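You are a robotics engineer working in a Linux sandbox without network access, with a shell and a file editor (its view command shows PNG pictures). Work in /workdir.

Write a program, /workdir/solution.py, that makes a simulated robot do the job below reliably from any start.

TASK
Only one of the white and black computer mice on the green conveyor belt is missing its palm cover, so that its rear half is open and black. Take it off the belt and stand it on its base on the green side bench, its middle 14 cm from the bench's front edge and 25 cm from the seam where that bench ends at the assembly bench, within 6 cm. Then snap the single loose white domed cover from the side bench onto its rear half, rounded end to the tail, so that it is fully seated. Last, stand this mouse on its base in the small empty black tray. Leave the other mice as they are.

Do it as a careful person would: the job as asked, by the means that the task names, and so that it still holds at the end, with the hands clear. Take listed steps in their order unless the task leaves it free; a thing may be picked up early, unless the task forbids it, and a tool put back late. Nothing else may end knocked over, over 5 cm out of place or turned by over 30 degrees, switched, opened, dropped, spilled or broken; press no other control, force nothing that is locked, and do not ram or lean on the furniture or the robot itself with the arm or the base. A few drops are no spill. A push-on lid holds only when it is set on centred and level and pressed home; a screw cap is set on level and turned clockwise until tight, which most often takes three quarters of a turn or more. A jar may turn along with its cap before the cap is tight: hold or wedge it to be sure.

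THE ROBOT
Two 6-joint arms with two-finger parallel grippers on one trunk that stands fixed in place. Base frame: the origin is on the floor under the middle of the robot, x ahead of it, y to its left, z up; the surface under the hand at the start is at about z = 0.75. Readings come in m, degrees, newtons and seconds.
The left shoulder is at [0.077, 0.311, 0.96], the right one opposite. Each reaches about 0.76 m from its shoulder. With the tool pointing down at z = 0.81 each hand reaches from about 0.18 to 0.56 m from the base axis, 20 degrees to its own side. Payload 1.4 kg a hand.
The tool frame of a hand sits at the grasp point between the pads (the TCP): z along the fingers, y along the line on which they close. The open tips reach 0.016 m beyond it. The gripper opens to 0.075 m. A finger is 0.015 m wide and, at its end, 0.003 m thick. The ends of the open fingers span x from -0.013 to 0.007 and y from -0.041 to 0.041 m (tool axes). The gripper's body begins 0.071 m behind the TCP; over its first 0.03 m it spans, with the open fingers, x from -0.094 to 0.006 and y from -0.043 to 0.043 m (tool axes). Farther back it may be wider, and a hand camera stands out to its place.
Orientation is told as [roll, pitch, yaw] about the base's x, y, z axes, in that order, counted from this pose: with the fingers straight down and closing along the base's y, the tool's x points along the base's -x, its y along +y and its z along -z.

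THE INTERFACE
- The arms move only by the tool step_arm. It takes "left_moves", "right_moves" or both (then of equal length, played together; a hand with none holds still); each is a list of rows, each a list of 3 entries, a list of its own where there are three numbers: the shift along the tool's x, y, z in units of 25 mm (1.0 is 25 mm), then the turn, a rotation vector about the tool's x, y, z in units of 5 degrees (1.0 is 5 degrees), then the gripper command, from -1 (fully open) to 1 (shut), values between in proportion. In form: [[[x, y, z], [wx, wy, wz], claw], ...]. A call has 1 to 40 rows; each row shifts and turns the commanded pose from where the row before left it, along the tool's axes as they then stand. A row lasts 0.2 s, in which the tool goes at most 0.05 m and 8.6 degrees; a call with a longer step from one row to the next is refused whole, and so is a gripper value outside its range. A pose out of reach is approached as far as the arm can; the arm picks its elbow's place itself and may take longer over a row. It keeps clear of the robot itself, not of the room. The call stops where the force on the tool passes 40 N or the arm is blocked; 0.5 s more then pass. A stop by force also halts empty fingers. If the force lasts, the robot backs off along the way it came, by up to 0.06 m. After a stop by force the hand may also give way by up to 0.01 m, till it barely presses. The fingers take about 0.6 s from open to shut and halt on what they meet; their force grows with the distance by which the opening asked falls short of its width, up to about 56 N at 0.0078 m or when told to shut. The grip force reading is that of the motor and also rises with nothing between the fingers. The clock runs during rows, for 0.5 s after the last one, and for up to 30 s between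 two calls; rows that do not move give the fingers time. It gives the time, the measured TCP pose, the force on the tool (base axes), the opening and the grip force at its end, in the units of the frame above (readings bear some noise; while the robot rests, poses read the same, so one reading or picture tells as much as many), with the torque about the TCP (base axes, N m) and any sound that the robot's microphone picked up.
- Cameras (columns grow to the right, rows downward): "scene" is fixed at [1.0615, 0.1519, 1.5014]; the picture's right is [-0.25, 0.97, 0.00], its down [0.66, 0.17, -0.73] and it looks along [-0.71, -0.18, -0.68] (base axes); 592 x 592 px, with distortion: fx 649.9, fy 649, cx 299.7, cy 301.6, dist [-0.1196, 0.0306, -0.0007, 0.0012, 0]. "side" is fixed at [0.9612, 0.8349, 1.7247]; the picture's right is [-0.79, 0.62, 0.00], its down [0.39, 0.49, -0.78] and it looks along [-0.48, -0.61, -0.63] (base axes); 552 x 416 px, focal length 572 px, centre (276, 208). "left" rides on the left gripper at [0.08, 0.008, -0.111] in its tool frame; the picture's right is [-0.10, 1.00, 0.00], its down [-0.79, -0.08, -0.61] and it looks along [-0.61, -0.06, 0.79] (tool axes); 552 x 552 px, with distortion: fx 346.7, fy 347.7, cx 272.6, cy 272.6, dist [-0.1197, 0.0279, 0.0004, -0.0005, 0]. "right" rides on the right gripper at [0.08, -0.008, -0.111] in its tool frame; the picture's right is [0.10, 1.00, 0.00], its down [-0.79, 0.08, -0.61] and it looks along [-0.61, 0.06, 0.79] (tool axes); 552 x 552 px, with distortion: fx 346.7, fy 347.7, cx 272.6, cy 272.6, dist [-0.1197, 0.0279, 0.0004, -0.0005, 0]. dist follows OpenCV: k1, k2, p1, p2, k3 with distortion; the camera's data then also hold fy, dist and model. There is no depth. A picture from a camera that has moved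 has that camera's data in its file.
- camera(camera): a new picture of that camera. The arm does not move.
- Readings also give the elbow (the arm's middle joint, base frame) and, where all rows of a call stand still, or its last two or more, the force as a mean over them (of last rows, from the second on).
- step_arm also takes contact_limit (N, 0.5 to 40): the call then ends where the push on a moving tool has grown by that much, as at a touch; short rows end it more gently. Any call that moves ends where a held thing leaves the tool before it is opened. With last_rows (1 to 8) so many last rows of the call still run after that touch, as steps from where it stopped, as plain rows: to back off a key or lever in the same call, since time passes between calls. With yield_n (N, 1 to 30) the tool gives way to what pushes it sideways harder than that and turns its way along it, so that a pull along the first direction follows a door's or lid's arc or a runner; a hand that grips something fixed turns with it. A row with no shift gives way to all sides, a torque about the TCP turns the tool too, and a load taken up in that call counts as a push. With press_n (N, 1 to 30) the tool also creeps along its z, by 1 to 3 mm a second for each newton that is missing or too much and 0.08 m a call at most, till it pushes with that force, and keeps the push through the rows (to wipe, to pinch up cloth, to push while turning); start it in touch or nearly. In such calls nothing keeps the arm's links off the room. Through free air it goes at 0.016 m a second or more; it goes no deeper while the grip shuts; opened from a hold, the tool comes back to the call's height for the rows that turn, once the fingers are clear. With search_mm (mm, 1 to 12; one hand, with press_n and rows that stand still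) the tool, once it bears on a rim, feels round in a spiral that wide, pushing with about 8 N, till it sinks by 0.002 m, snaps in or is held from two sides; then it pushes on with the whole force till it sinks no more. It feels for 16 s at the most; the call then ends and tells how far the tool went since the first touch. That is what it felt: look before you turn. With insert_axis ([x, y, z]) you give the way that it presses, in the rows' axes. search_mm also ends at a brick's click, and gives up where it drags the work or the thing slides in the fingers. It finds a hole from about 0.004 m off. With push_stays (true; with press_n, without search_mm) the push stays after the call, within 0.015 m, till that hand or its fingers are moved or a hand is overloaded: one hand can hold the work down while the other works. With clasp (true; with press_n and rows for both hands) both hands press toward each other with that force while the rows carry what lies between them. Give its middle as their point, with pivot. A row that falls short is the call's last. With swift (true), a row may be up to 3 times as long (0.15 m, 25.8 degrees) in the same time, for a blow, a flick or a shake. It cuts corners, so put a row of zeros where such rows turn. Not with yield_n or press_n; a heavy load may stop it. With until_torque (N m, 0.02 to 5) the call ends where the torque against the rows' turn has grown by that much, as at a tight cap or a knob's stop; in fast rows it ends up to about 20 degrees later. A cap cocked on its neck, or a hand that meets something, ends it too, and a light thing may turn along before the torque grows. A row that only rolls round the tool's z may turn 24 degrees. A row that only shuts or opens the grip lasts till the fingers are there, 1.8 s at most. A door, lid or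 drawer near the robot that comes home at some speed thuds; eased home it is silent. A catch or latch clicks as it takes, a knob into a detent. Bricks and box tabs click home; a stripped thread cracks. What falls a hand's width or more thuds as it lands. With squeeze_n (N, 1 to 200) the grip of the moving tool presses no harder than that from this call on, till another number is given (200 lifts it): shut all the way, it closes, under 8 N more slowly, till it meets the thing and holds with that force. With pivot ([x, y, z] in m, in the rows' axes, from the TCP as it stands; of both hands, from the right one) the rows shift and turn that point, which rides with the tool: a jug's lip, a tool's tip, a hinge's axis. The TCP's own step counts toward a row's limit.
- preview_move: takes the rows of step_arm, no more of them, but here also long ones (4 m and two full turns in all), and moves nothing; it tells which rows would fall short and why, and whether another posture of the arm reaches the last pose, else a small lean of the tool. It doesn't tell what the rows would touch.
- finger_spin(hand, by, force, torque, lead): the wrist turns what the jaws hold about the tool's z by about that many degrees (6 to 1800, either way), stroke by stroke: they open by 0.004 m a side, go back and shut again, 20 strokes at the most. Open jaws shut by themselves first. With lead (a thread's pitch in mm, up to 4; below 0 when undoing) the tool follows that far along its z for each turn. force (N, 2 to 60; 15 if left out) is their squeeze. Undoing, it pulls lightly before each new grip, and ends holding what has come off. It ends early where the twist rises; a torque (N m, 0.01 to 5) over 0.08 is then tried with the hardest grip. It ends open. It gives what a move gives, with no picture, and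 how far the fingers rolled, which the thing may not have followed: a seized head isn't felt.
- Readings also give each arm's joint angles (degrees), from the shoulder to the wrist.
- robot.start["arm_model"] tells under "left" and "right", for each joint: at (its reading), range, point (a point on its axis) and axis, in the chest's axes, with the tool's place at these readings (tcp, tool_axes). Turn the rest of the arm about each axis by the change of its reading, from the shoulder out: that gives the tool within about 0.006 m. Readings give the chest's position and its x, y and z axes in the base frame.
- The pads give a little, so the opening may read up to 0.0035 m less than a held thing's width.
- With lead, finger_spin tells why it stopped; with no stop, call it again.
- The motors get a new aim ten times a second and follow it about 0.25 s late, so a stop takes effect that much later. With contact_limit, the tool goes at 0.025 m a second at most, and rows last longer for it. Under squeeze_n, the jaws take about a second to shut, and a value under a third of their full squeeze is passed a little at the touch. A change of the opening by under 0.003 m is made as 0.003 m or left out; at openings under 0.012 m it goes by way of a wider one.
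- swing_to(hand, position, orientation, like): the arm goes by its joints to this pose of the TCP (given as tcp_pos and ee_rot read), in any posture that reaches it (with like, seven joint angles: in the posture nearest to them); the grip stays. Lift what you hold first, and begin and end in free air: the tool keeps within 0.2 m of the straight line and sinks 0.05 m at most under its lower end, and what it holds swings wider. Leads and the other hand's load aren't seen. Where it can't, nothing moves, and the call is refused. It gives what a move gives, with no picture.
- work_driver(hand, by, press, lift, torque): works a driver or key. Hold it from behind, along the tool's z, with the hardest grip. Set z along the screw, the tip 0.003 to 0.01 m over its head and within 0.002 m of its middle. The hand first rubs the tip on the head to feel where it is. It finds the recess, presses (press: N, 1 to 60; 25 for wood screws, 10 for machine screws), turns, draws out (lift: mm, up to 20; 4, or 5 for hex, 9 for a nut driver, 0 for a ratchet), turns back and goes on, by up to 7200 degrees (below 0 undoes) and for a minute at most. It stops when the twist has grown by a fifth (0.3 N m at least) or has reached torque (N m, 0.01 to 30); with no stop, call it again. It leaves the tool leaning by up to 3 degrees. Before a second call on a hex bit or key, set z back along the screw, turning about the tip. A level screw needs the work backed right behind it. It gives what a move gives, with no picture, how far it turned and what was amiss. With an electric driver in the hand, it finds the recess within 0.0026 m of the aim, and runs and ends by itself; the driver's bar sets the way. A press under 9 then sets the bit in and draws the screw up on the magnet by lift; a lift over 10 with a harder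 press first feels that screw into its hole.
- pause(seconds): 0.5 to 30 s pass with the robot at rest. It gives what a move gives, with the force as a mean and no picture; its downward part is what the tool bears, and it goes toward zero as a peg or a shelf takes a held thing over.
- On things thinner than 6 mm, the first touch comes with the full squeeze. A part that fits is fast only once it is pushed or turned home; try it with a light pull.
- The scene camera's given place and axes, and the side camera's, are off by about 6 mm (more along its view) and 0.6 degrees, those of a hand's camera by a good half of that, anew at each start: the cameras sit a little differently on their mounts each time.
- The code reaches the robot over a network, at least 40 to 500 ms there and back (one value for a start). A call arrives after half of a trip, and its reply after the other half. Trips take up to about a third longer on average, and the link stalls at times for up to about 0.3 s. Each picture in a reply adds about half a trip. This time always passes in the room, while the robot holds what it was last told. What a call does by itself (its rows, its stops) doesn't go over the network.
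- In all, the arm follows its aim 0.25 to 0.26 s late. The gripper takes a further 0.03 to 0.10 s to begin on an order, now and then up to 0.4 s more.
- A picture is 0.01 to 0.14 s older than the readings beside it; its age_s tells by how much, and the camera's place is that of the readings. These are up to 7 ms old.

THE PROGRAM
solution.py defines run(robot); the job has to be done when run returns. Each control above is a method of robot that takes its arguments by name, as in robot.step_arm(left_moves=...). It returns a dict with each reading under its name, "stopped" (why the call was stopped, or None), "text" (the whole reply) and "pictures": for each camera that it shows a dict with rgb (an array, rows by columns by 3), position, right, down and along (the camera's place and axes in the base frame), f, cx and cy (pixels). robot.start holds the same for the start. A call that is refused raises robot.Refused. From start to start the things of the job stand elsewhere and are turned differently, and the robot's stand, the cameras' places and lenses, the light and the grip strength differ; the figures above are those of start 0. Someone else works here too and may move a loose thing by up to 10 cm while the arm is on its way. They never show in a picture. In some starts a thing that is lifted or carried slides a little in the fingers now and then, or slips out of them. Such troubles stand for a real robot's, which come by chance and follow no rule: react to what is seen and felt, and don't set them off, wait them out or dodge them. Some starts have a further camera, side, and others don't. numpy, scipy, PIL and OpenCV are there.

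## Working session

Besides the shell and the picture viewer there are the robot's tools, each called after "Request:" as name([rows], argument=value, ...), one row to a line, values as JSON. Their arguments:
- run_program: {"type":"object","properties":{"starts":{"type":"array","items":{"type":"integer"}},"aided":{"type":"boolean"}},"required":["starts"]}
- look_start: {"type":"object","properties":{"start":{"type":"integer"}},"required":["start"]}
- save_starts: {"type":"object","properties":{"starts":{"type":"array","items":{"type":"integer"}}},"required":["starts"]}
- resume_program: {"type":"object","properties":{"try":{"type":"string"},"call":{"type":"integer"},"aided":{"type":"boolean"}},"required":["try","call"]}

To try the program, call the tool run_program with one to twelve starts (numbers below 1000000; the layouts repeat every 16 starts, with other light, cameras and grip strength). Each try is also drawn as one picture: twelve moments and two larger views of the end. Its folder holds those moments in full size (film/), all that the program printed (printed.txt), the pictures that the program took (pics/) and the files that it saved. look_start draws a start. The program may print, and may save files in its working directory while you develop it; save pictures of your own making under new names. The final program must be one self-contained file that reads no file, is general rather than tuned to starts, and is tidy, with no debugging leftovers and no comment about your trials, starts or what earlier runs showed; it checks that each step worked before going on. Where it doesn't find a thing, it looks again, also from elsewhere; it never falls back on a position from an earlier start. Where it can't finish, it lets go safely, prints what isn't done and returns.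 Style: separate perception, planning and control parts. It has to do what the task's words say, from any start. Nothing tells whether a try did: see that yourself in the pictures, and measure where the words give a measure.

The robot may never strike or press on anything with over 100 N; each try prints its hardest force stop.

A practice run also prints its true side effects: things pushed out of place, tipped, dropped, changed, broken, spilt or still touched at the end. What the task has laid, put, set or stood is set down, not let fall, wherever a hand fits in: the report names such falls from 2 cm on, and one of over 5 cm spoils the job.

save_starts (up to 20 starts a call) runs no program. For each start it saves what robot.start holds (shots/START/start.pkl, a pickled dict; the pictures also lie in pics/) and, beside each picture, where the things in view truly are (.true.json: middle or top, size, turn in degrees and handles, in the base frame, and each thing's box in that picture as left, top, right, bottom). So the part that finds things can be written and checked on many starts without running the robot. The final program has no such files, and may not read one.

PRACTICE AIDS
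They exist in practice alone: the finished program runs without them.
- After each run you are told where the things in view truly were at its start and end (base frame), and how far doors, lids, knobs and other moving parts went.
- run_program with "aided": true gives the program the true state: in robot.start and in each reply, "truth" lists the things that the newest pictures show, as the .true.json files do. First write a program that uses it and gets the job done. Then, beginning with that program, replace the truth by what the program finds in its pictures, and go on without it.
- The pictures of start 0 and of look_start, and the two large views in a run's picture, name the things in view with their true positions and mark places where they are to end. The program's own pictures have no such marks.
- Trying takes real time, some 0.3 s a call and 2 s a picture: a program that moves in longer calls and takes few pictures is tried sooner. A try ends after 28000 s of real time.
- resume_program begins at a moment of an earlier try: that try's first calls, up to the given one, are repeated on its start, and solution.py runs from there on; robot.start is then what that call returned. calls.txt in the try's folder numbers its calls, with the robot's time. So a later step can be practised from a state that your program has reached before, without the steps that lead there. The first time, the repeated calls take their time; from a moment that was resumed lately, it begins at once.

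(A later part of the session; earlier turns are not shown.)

```bash
cd /workdir/dev && ls && cat build.sh && wc -l src/* && cat src/10_geom* src/20_shapes*
```

```text
base0.py
build.sh
calls.py
cam0.py
ed.py
exp1.py
exp2.py
exp3.py
exp4.py
exp5.py
f3.pkl
fault.py
faults.py
fit2.py
fit3.py
fitfinger.py
fitmodel.py
hull.py
kin.py
kin0.py
lib.py
m1.png
m2.png
model1.pkl
model2.pkl
model3.pkl
model4.pkl
mont.py
own.pkl
p3.pkl
q3.pkl
r17_0.pkl
r17_1.pkl
sfm.py
sfm2.py
sfm3.py
show.py
sm.sh
src
src_v1
src_v2
src_v3
src_v4
sv0.pkl
sv1.pkl
t.py
t10.py
t11.py
t12.py
t13.py
t14.py
t15.py
t16.py
t17.py
t18.py
t19.py
t2.py
t20.py
t21.py
t22.py
t23.py
t24.py
t25.py
t26.py
t27.py
t28.py
t3.py
t4.py
t5.py
t6.py
t7.py
t8.py
t9.py
tail.py
zoom.py
#!/bin/bash
# usage: build.sh [extra files...]
cd /workdir/dev; cat src/[0-8]*.py "$@" > ../solution.py; python -m py_compile ../solution.py && wc -l ../solution.py
   91 src/10_geom.py
  120 src/20_shapes.py
  136 src/30_view.py
  156 src/31_fit.py
   45 src/32_locate.py
   53 src/33_bench.py
   67 src/40_kin.py
  207 src/41_plan.py
  162 src/60_arm.py
  394 src/70_job.py
 1431 total
from contextlib import suppress

import cv2
import numpy as np
from scipy import fft
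from scipy.interpolate import PchipInterpolator
from scipy.spatial import ConvexHull
from scipy.spatial.transform import Rotation

MM = 0.001
UP = np.array([0.0, 0.0, 1.0])
TABLE_HEIGHT = 0.75


# ======================================================================================
# Geometry: poses are 4 x 4 matrices, lengths are metres, angles are degrees
# ======================================================================================

def pose(position=(0, 0, 0), rotation=None):
    T = np.eye(4)
    T[:3, 3] = position
    if rotation is not None:
        T[:3, :3] = rotation
    return T


def turn(axes, angles):
    return Rotation.from_euler(axes, angles, degrees=True).as_matrix()


def rotvec(R):
    return Rotation.from_matrix(R[:3, :3]).as_rotvec(degrees=True)


def from_rotvec(v):
    return Rotation.from_rotvec(v, degrees=True).as_matrix()


def inv(T):
    return pose(-T[:3, :3].T @ T[:3, 3], T[:3, :3].T)


def apply(T, points):
    return np.asarray(points) @ T[:3, :3].T + T[:3, 3]


def placed(poses, points):
    """The points, as carried along by each of a stack of poses."""
    return points @ np.swapaxes(poses[..., :3, :3], -1, -2) + poses[..., None, :3, 3]


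def shifted(T, by):
    return pose(T[:3, 3] + by, T[:3, :3])


def unit(v):
    v = np.asarray(v, float)
    return v / np.maximum(np.linalg.norm(v, axis=-1, keepdims=True), 1e-12)


def wrap(angle):
    return (angle + 180.0) % 360.0 - 180.0


def yaw_of(T):
    return np.degrees(np.arctan2(T[1, 0], T[0, 0]))


def lean_of(T):
    return np.degrees(np.arccos(np.clip(T[2, 2], -1, 1)))


def flat_pose(x, y, z, yaw):
    return pose((x, y, z), turn("z", yaw))


def level(T):
    """The pose of a thing that stands on the table at the place and with the turn of T."""
    return flat_pose(T[0, 3], T[1, 3], TABLE_HEIGHT, yaw_of(T))


def gap_between(A, B):
    """Distance and angle between two poses."""
    return np.linalg.norm(A[:3, 3] - B[:3, 3]), np.linalg.norm(rotvec(inv(A) @ B))


def close(A, B, distance, angle):
    apart, turned = gap_between(A, B)
    return apart < distance and turned < angle


# ======================================================================================
# Shapes: each thing is a few convex parts. Tables are in millimetres. A thing's frame
# lies on the ground under its middle, with z up and y towards the mouse's tail.
# ======================================================================================

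class Part:
    """A convex body.

    colour: the picture channel in which it stands out, or None if it only hides other parts;
    tone: how it looks from afar; behind: the parts that can hide its outline;
    open_end: the slice of its points that is a cut, not a face; rimmed: that cut is a visible edge.
    """

    def __init__(self, points, colour=None, tone=None, behind=(), open_end=None, rimmed=False):
        grid = np.asarray(points, float) * MM
        self.points = grid.reshape(-1, 3)
        self.coarse = self.points[::5] if len(self.points) > 200 else self.points
        self.colour, self.tone, self.behind = colour, tone, behind
        self.faces = ConvexHull(self.coarse).equations if tone else None
        self.open = np.zeros(len(self.points), bool)
        self.ring = self.inner = None
        if open_end is not None:
            index = np.arange(len(self.points)).reshape(grid.shape[:2])
            self.open[index[open_end]] = True
            if rimmed:
                self.ring, self.inner = index[open_end], index[1 if open_end == 0 else -2]

    def hides(self, points, eye):
        """Which points this body hides from the eye."""
        depth = points @ self.faces[:, :3].T + self.faces[:, 3]
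        slope = (eye - points) @ self.faces[:, :3].T
        crossing = -depth / np.where(slope == 0, 1e-12, slope)
        return np.where(slope < 0, crossing, 0.02).max(1) < np.where(slope > 0, crossing, 1).min(1)


def loft(sections, rings=24, around=33):
    """A dome through sections of: y, half width, lower edge, top, squareness."""
    table = np.array(sections, float)
    k = np.arange(len(table))
    y, w, low, top, n = PchipInterpolator(k, table)(np.linspace(0, k[-1], rings)).T[:, :, None]
    angle = np.linspace(0, np.pi, around)
    c, s = np.cos(angle), np.sin(angle)
    r = (abs(c) ** n + abs(s) ** n) ** (-1 / n)
    return np.stack([w * r * c, y + 0 * c, low + (top - low) * r * s], -1)


def mirrored(points):
    points = np.array(points, float)
    return np.stack([points, points * [-1, 1, 1]], 1)


def rounded_rectangle(half_x, half_y, radius, z):
    angle = np.radians(np.arange(0, 91, 30))
    corner = np.c_[half_x - radius + radius * np.cos(angle), half_y - radius + radius * np.sin(angle), z + 0 * angle]
    return np.concatenate([corner * [sx, sy, 1] for sx in (1, -1) for sy in (1, -1)])


BASE_FRONT = [[12.1, -61.3, 13.6], [20.1, -59.8, 13.6], [26.4, -54.6, 12.4], [30.6, -30.0, 15.4], [14.0, -60.7, 0.1],
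              [19.4, -58.2, 0.8], [25.5, -52.5, 1.4], [27.5, -37.1, 1.7], [32.6, -10.2, 16.0], [30.3, 11.2, 2.0]]
BASE_REAR = [[32.6, 21.8, 14.2], [32.2, 34.2, 11.7], [28.0, 46.2, 10.5], [20.9, 55.2, 9.3], [13.2, 60.9, 8.6],
             [5.0, 63.5, 8.2], [32.6, 20.5, 4.0], [32.0, 32.9, 2.9], [26.9, 44.5, 2.6], [20.5, 54.3, 2.3],
             [12.2, 61.3, 1.9], [3.5, 64.5, 2.0]]
OVER_BASE = ("shell", "strip", "arch", "hump", "cover")
MOUSE_BODY = {
    "base": Part(mirrored(BASE_FRONT + BASE_REAR), "dark", "dark", OVER_BASE),
    "shell": Part(loft([
        [-62.2, 10.6, 18.1, 19.1, 2.3], [-58.7, 20.5, 15.5, 20.2, 3.2], [-56.2, 23.5, 15.6, 21.2, 3.6],
        [-50.3, 28.2, 17.3, 23.1, 3.2], [-24.5, 30.7, 22.4, 31.0, 3.0], [4.0, 31.0, 25.8, 37.4, 3.4]]),
        "white", "white", ("strip", "wheel"), -1, True),
    "slot": Part(mirrored([[4.6, -52.5, 22.2], [4.9, -42.0, 24.8]]), "slot", None, ("wheel",), -1),
    "speed": Part(mirrored([[0.6, -18.3, 33.3], [4.2, -14.3, 34.0], [4.1, -1.9, 36.9], [0.6, 1.3, 37.9]]),
                  "yellow", None, ("wheel",)),
    "strip": Part([[28, -56, 16], [26.4, -50, 22], [31, -47, 13], [32.5, -45, 21.5], [33.4, -19, 18.6],
                   [30, -33.5, 26], [33.5, 3.6, 22], [31, 4, 28]]),
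    "wheel": Part(mirrored([[3, -46.5, 25], [3, -41.6, 31.7], [3, -34.7, 34.3], [3, -28.6, 33.4], [3, -24.6, 30.5]])),
    "arch": Part(loft([[4.2, 32.3, 16.2, 38.3, 3.2], [11.3, 32.3, 16.5, 38.4, 3.0]], 2, 21), "dark", "dark",
                 ("base", "shell", "strip", "wheel", "hump", "cover")),
}
HUMP = Part(mirrored([[24, 14, 16], [12, 13, 33], [12, 30, 30], [12, 44, 23], [22, 40, 13], [13, 50, 12], [9, 55, 15]]),
            None, "dark")
DOME = loft([[15.0, 32.8, 15.6, 39.9, 2.5], [21.9, 32.6, 14.6, 39.8, 2.5], [32.5, 32.2, 13.1, 38.2, 2.6],
             [47.0, 27.5, 11.3, 31.9, 2.6], [56.7, 19.6, 9.8, 24.3, 2.5], [61.5, 12.6, 9.0, 18.2, 2.7],
             [64.0, 5.3, 8.6, 13.2, 2.6]])
SEAT = pose(np.array([0, 38.0, 12.3]) * MM, turn("x", -8.4))    # the seated cover in the mouse's frame

MOUSE_FRONT = dict(MOUSE_BODY, base=Part(mirrored(BASE_FRONT), "dark", "dark", OVER_BASE, slice(-2, None)),
                   arch=Part(MOUSE_BODY["arch"].points / MM, None, "dark"))
OPEN_MOUSE = dict(MOUSE_BODY, hump=HUMP)
WHOLE_MOUSE = dict(MOUSE_BODY, cover=Part(DOME, "white", "white", ("shell", "arch"), 0, True))
COVER = {"cover": Part(apply(inv(SEAT), DOME * MM) / MM, "white", "white", (), 0, True)}
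TRAY = {"tray": Part(np.r_[rounded_rectangle(69, 78.8, 7.5, 17), rounded_rectangle(64.7, 74.7, 4, 0)], "dark", "plain")}
TRAY_FLOOR = 4 * MM

SHAPES = {"open mouse": OPEN_MOUSE, "mouse": WHOLE_MOUSE, "mouse front": MOUSE_FRONT, "cover": COVER, "tray": TRAY}
LOOKALIKE = {"open mouse": WHOLE_MOUSE, "mouse": OPEN_MOUSE}
# The room that a thing takes: half width, half length, corner radius, wall thickness, and its height along y
MOUSE_BLOCK = (33, 63, 24, 99, ((-63, -30, 0, 40, 63), (25, 36, 40, 40, 30)))
BLOCKS = {"open mouse": MOUSE_BLOCK, "mouse": MOUSE_BLOCK,
          "cover": (33, 26, 12, 99, ((0,), (31,))), "tray": (70, 80, 7, 7, ((0,), (20,)))}

FINGER_TIP = [[[6, 0, 16], [6, 2.7, 16], [-4.8, 0, 16], [-4.8, 2.7, 16]],
              [[6.4, 0, -12], [6.4, 7.4, -12], [-28, 0, -12], [-28, 3, -12]]]
FINGER_ROOT = [[6.5, 0, -20], [6.5, 11, -20], [-35, 0, -20], [7, 0, -68], [7, 30, -68], [7, 21, -42],
               [-80, 0, -68], [-80, 20, -68]]
PALM = [[x, y, z] for x in (-94, 7) for y in (-60, 60) for z in (-66, -80)]


class Thing:
    """A loose thing of some kind, and its pose T as last seen."""

    def __init__(self, kind, T=None):
        self.kind, self.T = kind, T


def fingers(points, gap):
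    """Both fingers' points in the tool frame (mm) at this opening."""
    one = np.array(points, float) + [0, gap / MM / 2, 0]
    return one, one * [1, -1, 1]
```

```bash
cd /workdir/dev && cat src/30_view* src/31_fit* src/32_locate*
```

```text
# ======================================================================================
# Perception: pictures, and the fit of a shape's edges to them
# ======================================================================================

BLOOM = {"white": 0.34, "yellow": 0.43, "dark": 0.14, "slot": -0.19}     # pixels by which a part looks too large


class View:
    """One picture with its lens; `T` is the camera's pose as reported."""

    def __init__(self, picture):
        self.rgb = np.asarray(picture["rgb"], np.float32)
        axes = np.array([picture["right"], picture["down"], picture["along"]], float).T
        self.T = pose(picture["position"], Rotation.from_matrix(axes).as_matrix())
        self.focal = np.array([picture["f"], picture.get("fy") or picture["f"]], float)
        self.centre = np.array([picture["cx"], picture["cy"]], float)
        dist = picture.get("dist")
        self.dist = np.zeros(5) if dist is None else np.array(dist, float)
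        self.size = np.array(self.rgb.shape[1::-1])
        self.hidden = np.zeros(self.rgb.shape[:2], np.uint8)
        r, g, b = cv2.split(cv2.GaussianBlur(self.rgb, (0, 0), 0.6))
        self.channels = {
            "white": np.minimum(r, b),
            "yellow": np.minimum(r, g) - b,
            "dark": -20 * np.sqrt(np.maximum(g - 0.8 * r, 0) + 4),
            "slot": -np.minimum(r, b),
        }

    def pixels(self, Q):
        """Pixels of points given in the camera's frame."""
        n = Q[..., :2] / np.maximum(Q[..., 2:], 0.01)
        x, y = n[..., 0], n[..., 1]
        r2 = np.minimum(x * x + y * y, 2.0)
        k1, k2, p1, p2, k3 = self.dist
        s = 1 + r2 * (k1 + r2 * (k2 + r2 * k3))
        d = np.stack([x * s + 2 * p1 * x * y + p2 * (r2 + 2 * x * x),
                      y * s + p1 * (r2 + 2 * y * y) + 2 * p2 * x * y], -1)
        return d * self.focal + self.centre

    def rays(self, uv):
        """Directions, in the camera's frame, of the given pixels."""
        K = np.array([[self.focal[0], 0, self.centre[0]], [0, self.focal[1], self.centre[1]], [0, 0, 1]])
        n = cv2.undistortPoints(np.asarray(uv, float).reshape(-1, 1, 2), K, self.dist)[:, 0]
        return np.c_[n, np.ones(len(n))]

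    def shows(self, uv, hidden=None):
        """Which pixels lie in the picture and are not hidden."""
        hidden = self.hidden if hidden is None else hidden
        ij = np.clip(np.round(uv), 0, self.size - 1).astype(int)
        return ((uv > 2) & (uv < self.size - 3)).all(-1) & (hidden[ij[..., 1], ij[..., 0]] == 0)

    def silhouette(self, Q, margin, mask=None):
        """Mask of the convex body with the points Q (camera's frame), grown by a margin in pixels."""
        mask = np.zeros_like(self.hidden) if mask is None else mask
        hull = cv2.convexHull(np.round(np.clip(self.pixels(Q), -3000, 3000)).astype(np.int32))
        cv2.fillConvexPoly(mask, hull, 1)
        if margin:
            cv2.polylines(mask, [hull], True, 1, 2 * int(margin))
        return mask


def sample(image, uv):
    uv = np.asarray(uv, np.float32)
    return cv2.remap(image, uv[..., 0], uv[..., 1], cv2.INTER_LINEAR, borderMode=cv2.BORDER_REPLICATE)


def outline(view, part, T, spacing):
    """Points on a part's visible edges, each as two indices and a blend, with outward normals."""
    Q = apply(T, part.points)
    uv = view.pixels(Q)
    a = cv2.convexHull(uv.astype(np.float32), returnPoints=False)[:, 0]
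    b = np.roll(a, -1)
    normal = unit((uv[b] - uv[a]) @ [[0, -1], [1, 0]])
    normal *= np.sign(np.sum(normal * (uv[a] - uv.mean(0)), 1))[:, None]
    keep = ~(part.open[a] & part.open[b])
    a, b, normal = a[keep], b[keep], normal[keep]
    if part.ring is not None:
        i, j, inner = part.ring[:-1], part.ring[1:], part.inner[:-1]
        surface = unit(np.cross(Q[j] - Q[i], Q[inner] - Q[i]))
        surface *= np.sign(np.sum(surface * (Q[i] - Q.mean(0)), 1))[:, None]
        facing = np.sum(surface * unit(Q[i]), 1) < -0.12
        across = unit((uv[j] - uv[i]) @ [[0, -1], [1, 0]])
        across *= np.sign(np.sum(across * (uv[i] - uv[inner]), 1))[:, None]
        a, b, normal = np.r_[a, i[facing]], np.r_[b, j[facing]], np.r_[normal, across[facing]]
    length = np.minimum(np.linalg.norm(uv[b] - uv[a], axis=1), 600)
    ends = np.cumsum(length)
    along = np.arange(spacing / 2, ends[-1] if len(ends) else 0, spacing)
    k = np.searchsorted(ends, along)
    return a[k], b[k], 1 - (ends[k] - along) / length[k], normal[k]


def find_edges(view, shape, T, reach, spacing=3.0):
    """Searches the picture across each edge of a shape whose pose in the camera's frame is T.

    Returns one record for each part: where its edge points are, and where they were found.
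    The reach counts in grains: a grain is a pixel, or half a millimetre where that is more.
    """
    steps = np.arange(-reach - 1.5, reach + 1.51, 0.5)
    records = []
    for name, part in shape.items():
        if part.colour is None:
            continue
        a, b, t, normal = outline(view, part, T, spacing)
        points = part.points[a] + t[:, None] * (part.points[b] - part.points[a])
        uv = view.pixels(apply(T, points))
        hidden = view.hidden.copy()
        for other in part.behind:
            if other in shape:
                view.silhouette(apply(T, shape[other].points), 2, hidden)
        keep = view.shows(uv, hidden)
        for other in ("shell", "arch", "hump", "cover"):
            if other in shape and other != name and not (other == "shell" and name in ("slot", "speed")):
                keep &= ~shape[other].hides(points, inv(T)[:3, 3])
        if not keep.any():
            continue
        a, b, t, normal, points, uv = (v[keep] for v in (a, b, t, normal, points, uv))
        grain = np.clip(0.5 * MM * view.focal[0] / apply(T, points)[:, 2], 1, 3)
        across = normal * grain[:, None]
        line = uv[:, None] + steps[None, :, None] * across[:, None]
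        side = normal[:, None, ::-1] * [1.0, -1.0]
        profile = sum(sample(view.channels[part.colour], line + s * side) for s in (-1, 0, 1)) / 3
        fall = profile[:, :-4] - profile[:, 4:]
        offsets = steps[2:-2]
        peak = (fall[:, 1:-1] >= fall[:, :-2]) & (fall[:, 1:-1] > fall[:, 2:])
        merit = np.sqrt(np.maximum(fall[:, 1:-1], 0)) * peak * np.exp(-0.5 * (offsets[1:-1] / reach) ** 2)
        k = merit.argmax(1) + 1
        rows = np.arange(len(k))
        before, top, after = fall[rows, k - 1], fall[rows, k], fall[rows, k + 1]
        offset = offsets[k] + 0.25 * (before - after) / np.minimum(before - 2 * top + after, -1e-6)
        strength = np.clip((top - 6) / 24, 0, 1) * (merit.max(1) > 0)
        offset = np.where(strength > 0, offset, 0)
        records.append(dict(name=name, a=a, b=b, t=t, points=points, normal=normal / grain[:, None],
                            found=uv + offset[:, None] * across - BLOOM[part.colour] * normal, strength=strength))
    return records


class Fit:
    """A thing's pose T in the camera's frame, and how well the picture bears it out."""

    def __init__(self, T, support, count):
        self.T, self.support, self.count = T, support, count

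    def good(self, support=0.7):
        return self.count >= 25 and self.support >= support


def nudge(d):
    return pose(d[3:] * MM, from_rotvec(d[:3]))


def fit_shape(view, shape, T0, doubt, reaches=(9, 7, 5, 4, 3, 2, 2), spacing=3.0):
    """Moves a shape from T0 until its edges lie on the picture's.

    doubt: how far T0 may be off, about (degrees) and along (mm) the thing's axes.
    """
    d, prior = np.zeros(6), 1 / np.array(doubt, float) ** 2
    miss = strength = np.zeros(0)
    for reach in reaches:
        records = find_edges(view, shape, T0 @ nudge(d), reach, spacing)
        if not records:
            return Fit(T0, 0.0, 0)
        points, normal, found, strength = (np.concatenate([r[key] for r in records])
                                           for key in ("points", "normal", "found", "strength"))

        def misses(step):
            return np.sum((view.pixels(apply(T0 @ nudge(step), points)) - found) * normal, 1)

        miss = misses(d)
        J = np.stack([(misses(d + 0.01 * e) - miss) / 0.01 for e in np.eye(6)], 1)
        for width in (reach / 2, reach / 3, reach / 4):
            w = strength / (1 + (miss / max(width, 0.5)) ** 2)
            step = -np.linalg.solve(J.T @ (J * w[:, None]) + np.diag(prior), J.T @ (w * miss) + prior * d)
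            d, miss = d + step, miss + J @ step
    return Fit(T0 @ nudge(d), float(np.mean((strength > 0.1) & (abs(miss) < 1.0))), len(miss))


# ======================================================================================
# Perception: searching a picture for a thing that rests on the table
# ======================================================================================

def ramp(value, low, high):
    return np.clip((value - low) / (high - low), 0, 1)


def greenness(r, g):
    return ramp((g - r) / (g + r + 15), 0.08, 0.19)


TONES = {"white": 0, "dark": 1, "green": 2, "plain": 3}


def tone_map(view, scale):
    """How far each pixel of the shrunk picture is of each tone; 0.4 where it is hidden."""
    size = tuple(np.round(view.size * scale).astype(int))
    r, g, b = cv2.split(cv2.GaussianBlur(view.rgb, (0, 0), 0.8))
    green = greenness(r, g)
    bright = ramp(r, 85, 135)
    tones = np.dstack([(1 - green) * bright, (1 - green) * (1 - bright), green, 1 - green])
    tones[view.hidden > 0] = 0.4
    return cv2.resize(tones, size, interpolation=cv2.INTER_AREA)


def scale_for(view, distance):
    """How much to shrink the picture, so that a pixel covers 2.6 mm at this distance."""
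    return min(1.0, distance / view.focal[0] / (2.6 * MM))


def regions_of(view, shape, T, scale):
    """The (tone, mask) regions that a shape at T and the green around it fill, and the pixel of their corner."""
    parts = [(name, apply(T, p.coarse), p.tone) for name, p in shape.items() if p.tone]
    parts.sort(key=lambda part: (part[0] != "base", -np.linalg.norm(part[1].mean(0))))
    hulls = [(view.pixels(Q) + 0.5) * scale - 0.5 for _, Q, _ in parts]
    every = np.concatenate(hulls)
    corner = np.floor(every.min(0)).astype(int) - 5
    width, height = np.ceil(every.max(0)).astype(int) + 6 - corner
    if max(width, height) > 250:
        return [], corner
    label = np.zeros((height, width), np.uint8)
    for k, hull in enumerate(hulls):
        cv2.fillConvexPoly(label, cv2.convexHull(np.round((hull - corner) * 8).astype(np.int32)), k + 1, 8, 3)
    regions = [("green", (cv2.dilate(label, np.ones((7, 7))) > 0) & (label == 0)),
               ("dark", np.isin(label, [k + 1 for k, part in enumerate(parts) if part[2] == "dark"]))]
    regions += [(part[2], label == k + 1) for k, part in enumerate(parts) if part[2] != "dark"]
    return [(TONES[tone], mask) for tone, mask in regions if mask.any()], corner


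def resemblance(view, shape, T):
    """From 0 to 1, how well the tones in sight match a shape whose pose in the camera's frame is T."""
    scale = scale_for(view, np.linalg.norm(T[:3, 3]))
    tones = tone_map(view, scale)
    regions, corner = regions_of(view, shape, T, scale)
    scores = []
    for tone, mask in regions:
        uv = np.argwhere(mask)[:, ::-1] + corner
        uv = uv[view.shows((uv + 0.5) / scale - 0.5)]
        if len(uv) > 5:
            scores.append(tones[uv[:, 1], uv[:, 0], tone].mean())
    return float(np.mean(scores)) if len(scores) > 1 else 0.0


def correlate(window, regions):
    """The mean match of the regions at each shift within a window of the tone map."""
    weights = np.zeros((*regions[0][1].shape, len(TONES)), np.float32)
    for tone, mask in regions:
        weights[mask, tone] = 1 / (mask.sum() * len(regions))
    used = sorted({tone for tone, _ in regions})
    size = [fft.next_fast_len(n, True) for n in window.shape[:2]]
    spectrum = fft.rfft2(window[..., used], size, (0, 1)) * fft.rfft2(weights[..., used], size, (0, 1)).conj()
    rows, columns, _ = np.subtract(window.shape, weights.shape) + 1
    return fft.irfft2(spectrum.sum(2), size)[:rows, :columns]


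def search(view, shape, guess, radius, yaws):
    """Rough poses, on the plane of the guess and within a radius of it, that resemble the shape; best first."""
    to_camera = inv(view.T) @ guess
    camera = inv(to_camera)
    distance = np.linalg.norm(camera[:3, 3])
    scale, pad = scale_for(view, distance), 260
    tones = cv2.copyMakeBorder(tone_map(view, scale), pad, pad, pad, pad, cv2.BORDER_CONSTANT, value=(0.4,) * 4)
    needed = TONES["white" if any(p.tone == "white" for p in shape.values()) else "plain"]
    cell = float(np.clip(0.15 * distance, 0.05, 0.12))
    steps = cell * np.arange(-np.round(radius / cell), np.round(radius / cell) + 1)
    hits = []
    for spot in ((x, y, 0) for x in steps for y in steps if np.hypot(x, y) < radius + cell):
        Q = apply(to_camera, spot)
        uv = view.pixels(Q)
        if Q[2] < 0.06 or (uv < -20).any() or (uv > view.size + 20).any():
            continue
        per_metre = view.focal[0] * scale / Q[2]
        slide, near = min(int(0.7 * cell * per_metre) + 1, 60), min(int((0.7 * cell + 0.04) * per_metre), 200)
        u, v = np.round(uv * scale).astype(int) + pad
        if (tones[v - near:v + near, u - near:u + near, needed] > 0.6).sum() < 15:
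            continue
        for yaw in yaws:
            regions, corner = regions_of(view, shape, to_camera @ flat_pose(*spot, yaw), scale)
            if not regions:
                continue
            (u, v), (rows, columns) = corner + pad - slide, np.add(regions[0][1].shape, 2 * slide)
            window = tones[max(v, 0):v + rows, max(u, 0):u + columns]
            if window.shape[:2] != (rows, columns):
                continue
            _, score, _, at = cv2.minMaxLoc(correlate(window, regions))
            ray = camera[:3, :3] @ view.rays(uv + (np.array(at) - slide) / scale)[0]
            if score > 0.52 and ray[2] < -0.05:
                place = camera[:3, 3] - ray * camera[2, 3] / ray[2]
                if np.linalg.norm(place) < radius:
                    hits.append((score, guess @ flat_pose(*place, yaw)))
    best = []
    for _, T in sorted(hits, key=lambda hit: -hit[0]):
        if all(np.linalg.norm(T[:3, 3] - other[:3, 3]) > 0.035 for other in best):
            best.append(T)
    return best


def find_all(view, kind, guess, radius, spread=180):
    """The poses (base frame) of the things of a kind within a radius and a turn of the guess; clearest first.

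    In a wide search a mouse must clearly be of this kind; at its known place it must not clearly be of the other.
    """
    shape, to_camera = SHAPES[kind], inv(view.T)
    spread = min(spread, 90) if kind == "tray" else spread
    far = view.T[2, 3] > TABLE_HEIGHT + 0.55
    settings = ((0.2, 0.2, 15, 10, 10, 1.2), (5, 4, 3, 2, 2), 1.5) if far else ((4, 4, 8, 10, 10, 8),)
    support, margin = (0.75, 0.06) if radius > 0.05 else (0.62, -0.06)
    found = []
    for T in search(view, shape, guess, radius, np.arange(-spread, spread + 1, 15))[:8]:
        fit = fit_shape(view, shape, to_camera @ T, *settings)
        own = resemblance(view, shape, fit.T) if fit.good(support) else 0.0
        if own > 0.6 and (kind not in LOOKALIKE or resemblance(view, LOOKALIKE[kind], fit.T) < own - margin):
            found.append((own + fit.support, view.T @ fit.T))
    best = []
    for _, T in sorted(found, key=lambda entry: -entry[0]):
        if all(gap_between(T, other)[0] > 0.04 for other in best):
            best.append(T)
    return best


def track(view, kind, guess, held=False):
    """The pose (base frame) of a thing that is within some millimetres of the guess, or None.

    A held thing is taken to lie in the fingers as before, unless the picture clearly says otherwise.
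    """
    shape, T = SHAPES[kind], inv(view.T) @ guess
    near = fit_shape(view, shape, T, (2, 2, 3, 4, 4, 4), (6, 4, 3, 2, 2))
    wide = fit_shape(view, shape, T, (3, 3, 6, 8, 8, 8), (20, 15, 11, 8, 6, 4, 3, 2, 2))
    fit = wide if wide.support > near.support + 0.03 else near
    if held:
        still = fit_shape(view, shape, T, (0.15, 0.15, 0.5, 0.2, 0.2, 0.2), (3, 2, 2))
        if still.good(max(0.35, fit.support - 0.15)):
            return view.T @ still.T
    return view.T @ fit.T if fit.good(0.55) else None


def mask_out(view, kind, T):
    """Marks what a thing at T (base frame) covers in the picture as hidden."""
    for part in SHAPES[kind].values():
        view.silhouette(apply(inv(view.T) @ T, part.points), 3, view.hidden)
```

```bash
cd /workdir/dev && cat src/70_job*
```

```text
# ======================================================================================
# The job
# ======================================================================================

GOAL_ON_BENCH = pose((0.14, 0.25, 0))       # from the front edge, and from the seam
BENCH_DEPTH = 0.31                          # from the front edge to the belt
SQUEEZE = {"open mouse": 45, "mouse": 45, "cover": 12}    # N; a mouse that creeps in the pads gets its buttons pressed
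PRESSES = ((39, 28), (41, 31), (37, 31))    # where along the mouse (mm), and how hard (N)
WORK_AREA, WORK_RADIUS = flat_pose(0.45, 0.0, TABLE_HEIGHT, 0), 0.52
LOOKOUTS = (("right", 0.36, -0.12), ("left", 0.6, 0.2), ("left", 0.36, 0.1), ("right", 0.34, -0.35),
            ("right", 0.6, -0.02), ("left", 0.62, 0.38))
MOST_STEPS, MOST_TROUBLES = 24, 10


def centred(error, slack=1):
    """Whether a cover at this pose relative to its seat lies in its guides."""
    return max(*abs(error[:3, 3]) / MM / [1.4, 1.4, 2.8], np.linalg.norm(rotvec(error)) / 2.2) < slack


def stands_in(tray, mouse):
    """Whether a mouse stands upright on the tray's floor."""
    local = inv(tray) @ mouse
    inside = (abs(apply(local, footprint("mouse"))[:, :2]) < np.array(BLOCKS["tray"][:2]) * MM - 2 * MM).all()
    return bool(inside and lean_of(local) < 6 and local[2, 3] < TRAY_FLOOR + 8 * MM)


class Job:
    """What is known of the room, and the steps of the work."""

    def __init__(self, robot):
        self.robot = robot
        self.arms = {side: Arm(robot, side) for side in SIDES}
        self.working = None
        self.bench = None
        self.mouse, self.cover, self.tray = Thing("open mouse"), Thing("cover"), Thing("tray")
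        self.other_mice = []
        self.on_bench = self.in_tray = False
        self.presses = 0

    @property
    def covered(self):
        """Whether the cover lies on the mouse, snapped or not."""
        return self.mouse.kind == "mouse"

    @property
    def snapped(self):
        return self.covered and any(arm.heard_snap for arm in self.arms.values())

    def forget_snap(self):
        for arm in self.arms.values():
            arm.heard_snap = False

    # ---------------------------------------------------------------- looking

    def use(self, side):
        """Takes all other arms out of the way, and returns this one."""
        for arm in self.arms.values():
            if arm.side != side:
                arm.park()
        self.working = side
        return self.arms.get(side)

    def overviews(self):
        """Pictures of the work area: of the fixed cameras, and then of the hands from several places."""
        self.use(None)
        for name in ("scene", "side"):
            if name in self.robot.start["pictures"]:
                yield View(self.robot.camera(camera=name)["pictures"][name])
        for side, x, y in LOOKOUTS:
            yield self.use(side).look_at(flat_pose(x, y, 0, 0), 0, 0.42)

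    def loose_things(self):
        return [self.mouse, self.tray] + [self.cover] * (not self.covered)

    def obstacles(self, thing):
        return [other for other in self.loose_things() + self.other_mice if other is not thing]

    def find(self, view, kind, guess, radius, spread=180):
        """The pose of the job's own thing of this kind, leaving aside what belongs to the other mice; or None."""
        for T in find_all(view, kind, guess, radius, spread):
            across, along, _ = apply(inv(self.bench), T[:3, 3])
            if kind == "mouse" and across > BENCH_DEPTH + 0.04 and along > -0.02:
                continue
            if (kind == "cover" and along < -0.12) or (kind in ("cover", "tray") and across > BENCH_DEPTH + 0.02):
                continue
            if across > 0 and clearance(T[None, :3, 3], 0, self.other_mice) > 5 * MM:
                return T
        return None

    def survey(self):
        """Finds the bench and the loose things, with as many pictures as it takes."""
        views = [View(picture) for picture in self.robot.start["pictures"].values()]
        kinds = ["mouse", "open mouse"] if self.snapped else ["open mouse"] + ["mouse"] * self.on_bench
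        seen = []
        for view in self.overviews():
            views.append(view)
            if self.bench is None:
                self.bench = find_bench(views)
                if self.bench is None:
                    continue
            if not seen:
                mice = [T for T in find_all(view, "mouse", WORK_AREA, WORK_RADIUS)
                        if apply(inv(self.bench), T[:3, 3])[0] > BENCH_DEPTH + 0.04]
                self.other_mice = [Thing("mouse", T) for T in mice] or self.other_mice
            for thing in (self.mouse, self.tray, self.cover):
                if thing in seen or thing not in self.loose_things():
                    continue
                for kind in kinds if thing is self.mouse else [thing.kind]:
                    T = self.find(view, kind, WORK_AREA, WORK_RADIUS)
                    if T is not None:
                        thing.kind, thing.T = kind, T
                        seen.append(thing)
                        break
            missing = [thing for thing in self.loose_things() if thing not in seen]
            if not missing:
                self.working = None
                if not self.covered:
                    self.on_bench = self.on_bench and self.mouse_at_goal(0.045)
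                    self.forget_snap()
                return
        raise Trouble("the %s is not in sight" % ("bench's seam" if self.bench is None else missing[0].kind))

    def inspect(self, arm, thing, heading):
        """Looks at a thing and its neighbours from a little way off."""
        view = arm.look_at(thing.T, heading)
        T = self.find(view, thing.kind, level(thing.T), 0.045, 15)
        T = self.find(view, thing.kind, level(thing.T), 0.14) if T is None else T
        if T is None:
            raise Trouble("the %s is not where it was" % thing.kind)
        thing.T = T
        for other in self.obstacles(thing):
            if gap_between(other.T, thing.T)[0] < 0.2:
                where = other.kind, level(other.T), 0.045, 15
                other.T = (find_all(view, *where) or find_all(arm.look_at(other.T, heading), *where) or [other.T])[0]

    def rehearse(self, arm, base, tool):
        """Sees a thing with the empty hand held much as it will be with its load, which will then hide some of it."""
        expected = base.T
        self.inspect(arm, base, heading_of(base.T @ tool))
        if not close(expected, base.T, 0.045, 15):
            raise Trouble("the %s has moved" % base.kind)
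        arm.travel(pose(HOVER * UP) @ base.T @ tool)
        self.sight(arm.look(), base)

    def sight(self, view, thing, held=False):
        """Updates the pose of a thing that should be close to where it was."""
        T = track(view, thing.kind, thing.T, held)
        if T is None:
            T = (find_all(view, thing.kind, thing.T, 0.04, 15) + [None])[0]
        if T is None:
            raise Trouble("the %s is not where it was" % thing.kind)
        thing.T = T

    def check_hold(self, arm):
        """Sees how the load lies in the fingers now; returns the picture, with the load masked."""
        view, thing = arm.look(), arm.load
        thing.T = arm.T @ arm.held
        if not arm.holds():
            raise Trouble("the %s is not in the fingers" % thing.kind)
        self.sight(view, thing, held=True)
        arm.held = inv(arm.T) @ thing.T
        mask_out(view, thing.kind, thing.T)
        return view

    def cover_error(self, view):
        """Sees the cover and the mouse under it in one picture; returns the cover's pose relative to its seat."""
        body = Thing("open mouse", self.mouse.T)
        self.sight(view, self.cover)
        mask_out(view, "cover", self.cover.T)
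        self.sight(view, body)
        self.mouse.T = body.T
        return inv(self.mouse.T @ SEAT) @ self.cover.T

    def mouse_at_goal(self, within):
        miss = np.linalg.norm((self.mouse.T - self.bench @ GOAL_ON_BENCH)[:2, 3])
        return bool(miss < within and lean_of(self.mouse.T) < 15)

    # ---------------------------------------------------------------- handling

    def descend(self, arm, thing, tool, heights):
        """Brings the tool down to a pose on a thing, and looks at each height before it goes on."""
        def aim(height):
            return thing.T @ pose((0, 0, height)) @ tool

        arm.travel(aim(heights[0]))
        for height in heights:
            for _ in range(3):
                if joint_room(arm.side, aim(height)) < -2:
                    raise Trouble("the %s is out of reach" % thing.kind)
                arm.move(aim(height), 0.05, 1.2 * MM + 0.05 * height)
                self.sight(arm.look(), thing)
                miss = gap_between(arm.T, aim(height))[0]
                if miss < 2.5 * MM + 0.07 * height:
                    break
            if miss > 6 * MM + 0.15 * height:
                raise Trouble("the hand does not get to the %s" % thing.kind)

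    def pick(self, arm, thing, grasp, heights, lift):
        """Grips a thing and lifts it; returns the pose in which it rested."""
        self.descend(arm, thing, grasp, heights)
        arm.shut(SQUEEZE[thing.kind])
        if not arm.holds():
            raise Trouble("the fingers missed the %s" % thing.kind)
        self.sight(arm.look(), thing)
        rest = thing.T
        arm.load, arm.held = thing, inv(arm.T) @ rest
        arm.way_back = shifted(arm.T, lift * UP), lift
        arm.move(arm.way_back[0], 0.05)
        self.check_hold(arm)
        return rest

    def fetch(self, thing, base, ends, costs):
        """Takes a thing and carries it over the best of the ends, which are given in the frame of the base.

        Returns the arm that holds it; or None, if it had to set the thing down on the way.
        """
        def plan(sides):
            return plan_carry(thing, base.T, ends, costs, self.bench, self.obstacles(thing), sides)

        rough = plan(SIDES)
        heading = heading_of(thing.T @ rough.grasp) if rough else 0
        first = rough.side if rough else "left" if thing.T[1, 3] > 0 else "right"
        for side in sorted(SIDES, key=lambda side: side != first):
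            arm = self.use(side)
            self.inspect(arm, thing, heading)
            carry = plan([side])
            if carry and not carry.relay and base in self.loose_things():
                self.rehearse(arm, base, inv(base.T) @ carry.end @ carry.grasp)
                carry = plan([side])
            if carry:
                break
        else:
            raise Trouble("no hand can take the %s" % thing.kind)
        rest = self.pick(arm, thing, carry.grasp, (HOVER, 15 * MM, 0), carry.height)
        table = TABLE_HEIGHT if carry.relay else base.T[2, 3]
        arm.move(carried_over(rest, carry.end, table + carry.height) @ inv(arm.held), 0.1)
        if carry.relay:
            self.set_down(arm, carry.height)
            return None
        return arm

    def let_go(self, arm):
        """Opens the fingers and lifts them clear; returns the picture from there."""
        arm.load.T = arm.T @ arm.held
        arm.open()
        arm.move(shifted(arm.T, HOVER * UP), 0.06)
        return arm.look()

    def set_down(self, arm, height):
        """Lowers the load from about this height until it stands, lets go, and sees where it is."""
        thing, meant = arm.load, arm.T @ arm.held
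        self.check_hold(arm)
        if not close(thing.T, meant, 4 * MM, 2):
            arm.move(meant @ inv(arm.held), 0.05)
        arm.lower(height)
        self.sight(self.let_go(arm), thing)

    def recover(self):
        """Takes a load back to where it came from, and leaves both hands empty, open and clear of the things."""
        for arm in self.arms.values():
            if arm.load is not None and arm.holds():
                lifted, lift = arm.way_back
                with suppress(Trouble):
                    arm.rise(lifted[2, 3])
                    arm.move(lifted, 0.1)
                with suppress(Trouble):
                    arm.lower(lift)
            with suppress(Trouble):
                if arm.claw > 0:
                    arm.open()
                arm.rise(FREE_HEIGHT)

    # ---------------------------------------------------------------- the steps

    def stand_on_bench(self):
        goal = Thing("goal", self.bench @ GOAL_ON_BENCH)
        arm = self.fetch(self.mouse, goal, *bench_ends(goal.T, self.cover.T, self.tray.T))
        if arm:
            self.set_down(arm, (arm.T @ arm.held)[2, 3] - TABLE_HEIGHT)
            self.on_bench = self.mouse_at_goal(0.025)

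    def bring_cover(self):
        arm = self.fetch(self.cover, self.mouse, np.array([SEAT]), np.zeros(1))
        if arm:
            self.sight(self.check_hold(arm), self.mouse)
            self.lay_cover(arm, (38, 24, 12, 6, 3))

    def lay_cover(self, arm, heights):
        """Guides the held cover down to its seat by these heights (mm), watching both, and lets go of it."""
        def over_seat(height):
            return self.mouse.T @ pose((0, 0.5 * MM, height)) @ SEAT @ inv(arm.held)

        for height in np.array(heights) * MM:
            for _ in range(3 if height > 5 * MM else 5):
                if joint_room(arm.side, over_seat(height)) < -1:
                    raise Trouble("the cover's seat is out of reach")
                arm.move(over_seat(height), 0.04, 0.8 * MM + 0.04 * height)
                self.sight(self.check_hold(arm), self.mouse)
                miss = np.linalg.norm((inv(self.mouse.T) @ self.cover.T - SEAT)[:2, 3] - [0, 0.5 * MM])
                if miss < 0.7 * MM + 0.12 * height:
                    break
        arm.push(over_seat(0), arm.held[:3, 3], -2.5 * self.mouse.T[:3, 2])
        self.mouse.kind = "mouse"
        self.let_go(arm)

    def seat_cover(self):
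        """Presses the cover home if it lies centred on the mouse, and else lays it anew."""
        hand = hand_for_seat(self.mouse.T, self.working)
        if hand is None:
            raise Trouble("no hand can reach the cover's seat")
        side, grasp = hand
        if side != self.working:
            self.inspect(self.use(side), self.mouse, heading_of(self.mouse.T @ SEAT @ grasp))
            self.cover.T = self.mouse.T @ SEAT
        arm = self.arms[side]
        arm.travel(pose(HOVER * UP) @ self.cover.T @ grasp)
        if centred(self.cover_error(arm.look())) and self.presses < len(PRESSES):
            self.presses += 1
            self.press(arm, heading_of(SEAT @ grasp), *PRESSES[self.presses - 1])
            arm.travel(pose(HOVER * UP) @ self.cover.T @ grasp)
            if not centred(self.cover_error(arm.look()), 2):
                self.forget_snap()
        else:
            self.presses = 0
            self.pick(arm, self.cover, grasp, (15 * MM, 0), 8 * MM)
            self.mouse.kind = "open mouse"
            self.sight(self.check_hold(arm), self.mouse)
            self.lay_cover(arm, (8, 3))

    def press(self, arm, heading, y, force):
        """Pushes on the cover's dome with the shut fingertips."""
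        tool = tips_at(y, np.interp(y, [33, 47], [40.2, 33.9]), heading)
        arm.shut(30)
        self.descend(arm, self.mouse, tool, (15 * MM, 4 * MM))
        arm.push(self.mouse.T @ tool, (0, 0, 16 * MM), -force * self.mouse.T[:3, 2])
        arm.ease_off(12 * MM)
        arm.move(shifted(arm.T, 10 * MM * UP), 0.05)
        arm.open()
        self.cover.T = self.mouse.T @ SEAT

    def stand_in_tray(self):
        ends, costs = tray_ends()
        arm = self.fetch(self.mouse, self.tray, ends, costs)
        if not arm:
            return
        height = CARRY_HEIGHTS[1] - TRAY_FLOOR
        self.sight(self.check_hold(arm), self.tray)
        k = best_end(arm.side, arm.T, arm.held, self.tray.T @ ends, costs)
        if k is None:
            raise Trouble("the tray is out of reach")
        above = pose(height * UP) @ ends[k]
        for _ in range(4):
            arm.move(self.tray.T @ above @ inv(arm.held), 0.06, 2 * MM)
            self.sight(self.check_hold(arm), self.tray)
            if close(self.mouse.T, self.tray.T @ above, 5 * MM, 3):
                break
        self.set_down(arm, height)
        self.check_tray(arm)

    def check_tray(self, arm):
        view = arm.look_at(self.tray.T, heading_of(arm.T))
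        self.sight(view, self.mouse)
        mask_out(view, "mouse", self.mouse.T)
        self.sight(view, self.tray)
        self.in_tray = stands_in(self.tray.T, self.mouse.T)

    def steps_left(self):
        steps = ((self.on_bench, self.stand_on_bench, "standing the mouse on the side bench"),
                 (self.covered, self.bring_cover, "laying the cover on the mouse"),
                 (self.snapped, self.seat_cover, "snapping the cover home"),
                 (self.in_tray, self.stand_in_tray, "standing the mouse in the tray"))
        return [(step, words) for done, step, words in steps if not done]


def run(robot):
    job, surveyed, troubles = Job(robot), False, 0
    for _ in range(MOST_STEPS):
        if not job.steps_left() or troubles == MOST_TROUBLES:
            break
        try:
            if not surveyed:
                job.survey()
                surveyed = True
            job.steps_left()[0][0]()
        except (Trouble, ValueError) as trouble:
            print("Looking again, because", trouble)
            surveyed, troubles = False, troubles + 1
            job.recover()
    with suppress(Trouble):
        job.use(None)
    left = [words for _, words in job.steps_left()]
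    print("Not done: " + "; ".join(left) if left else "Done.")
```

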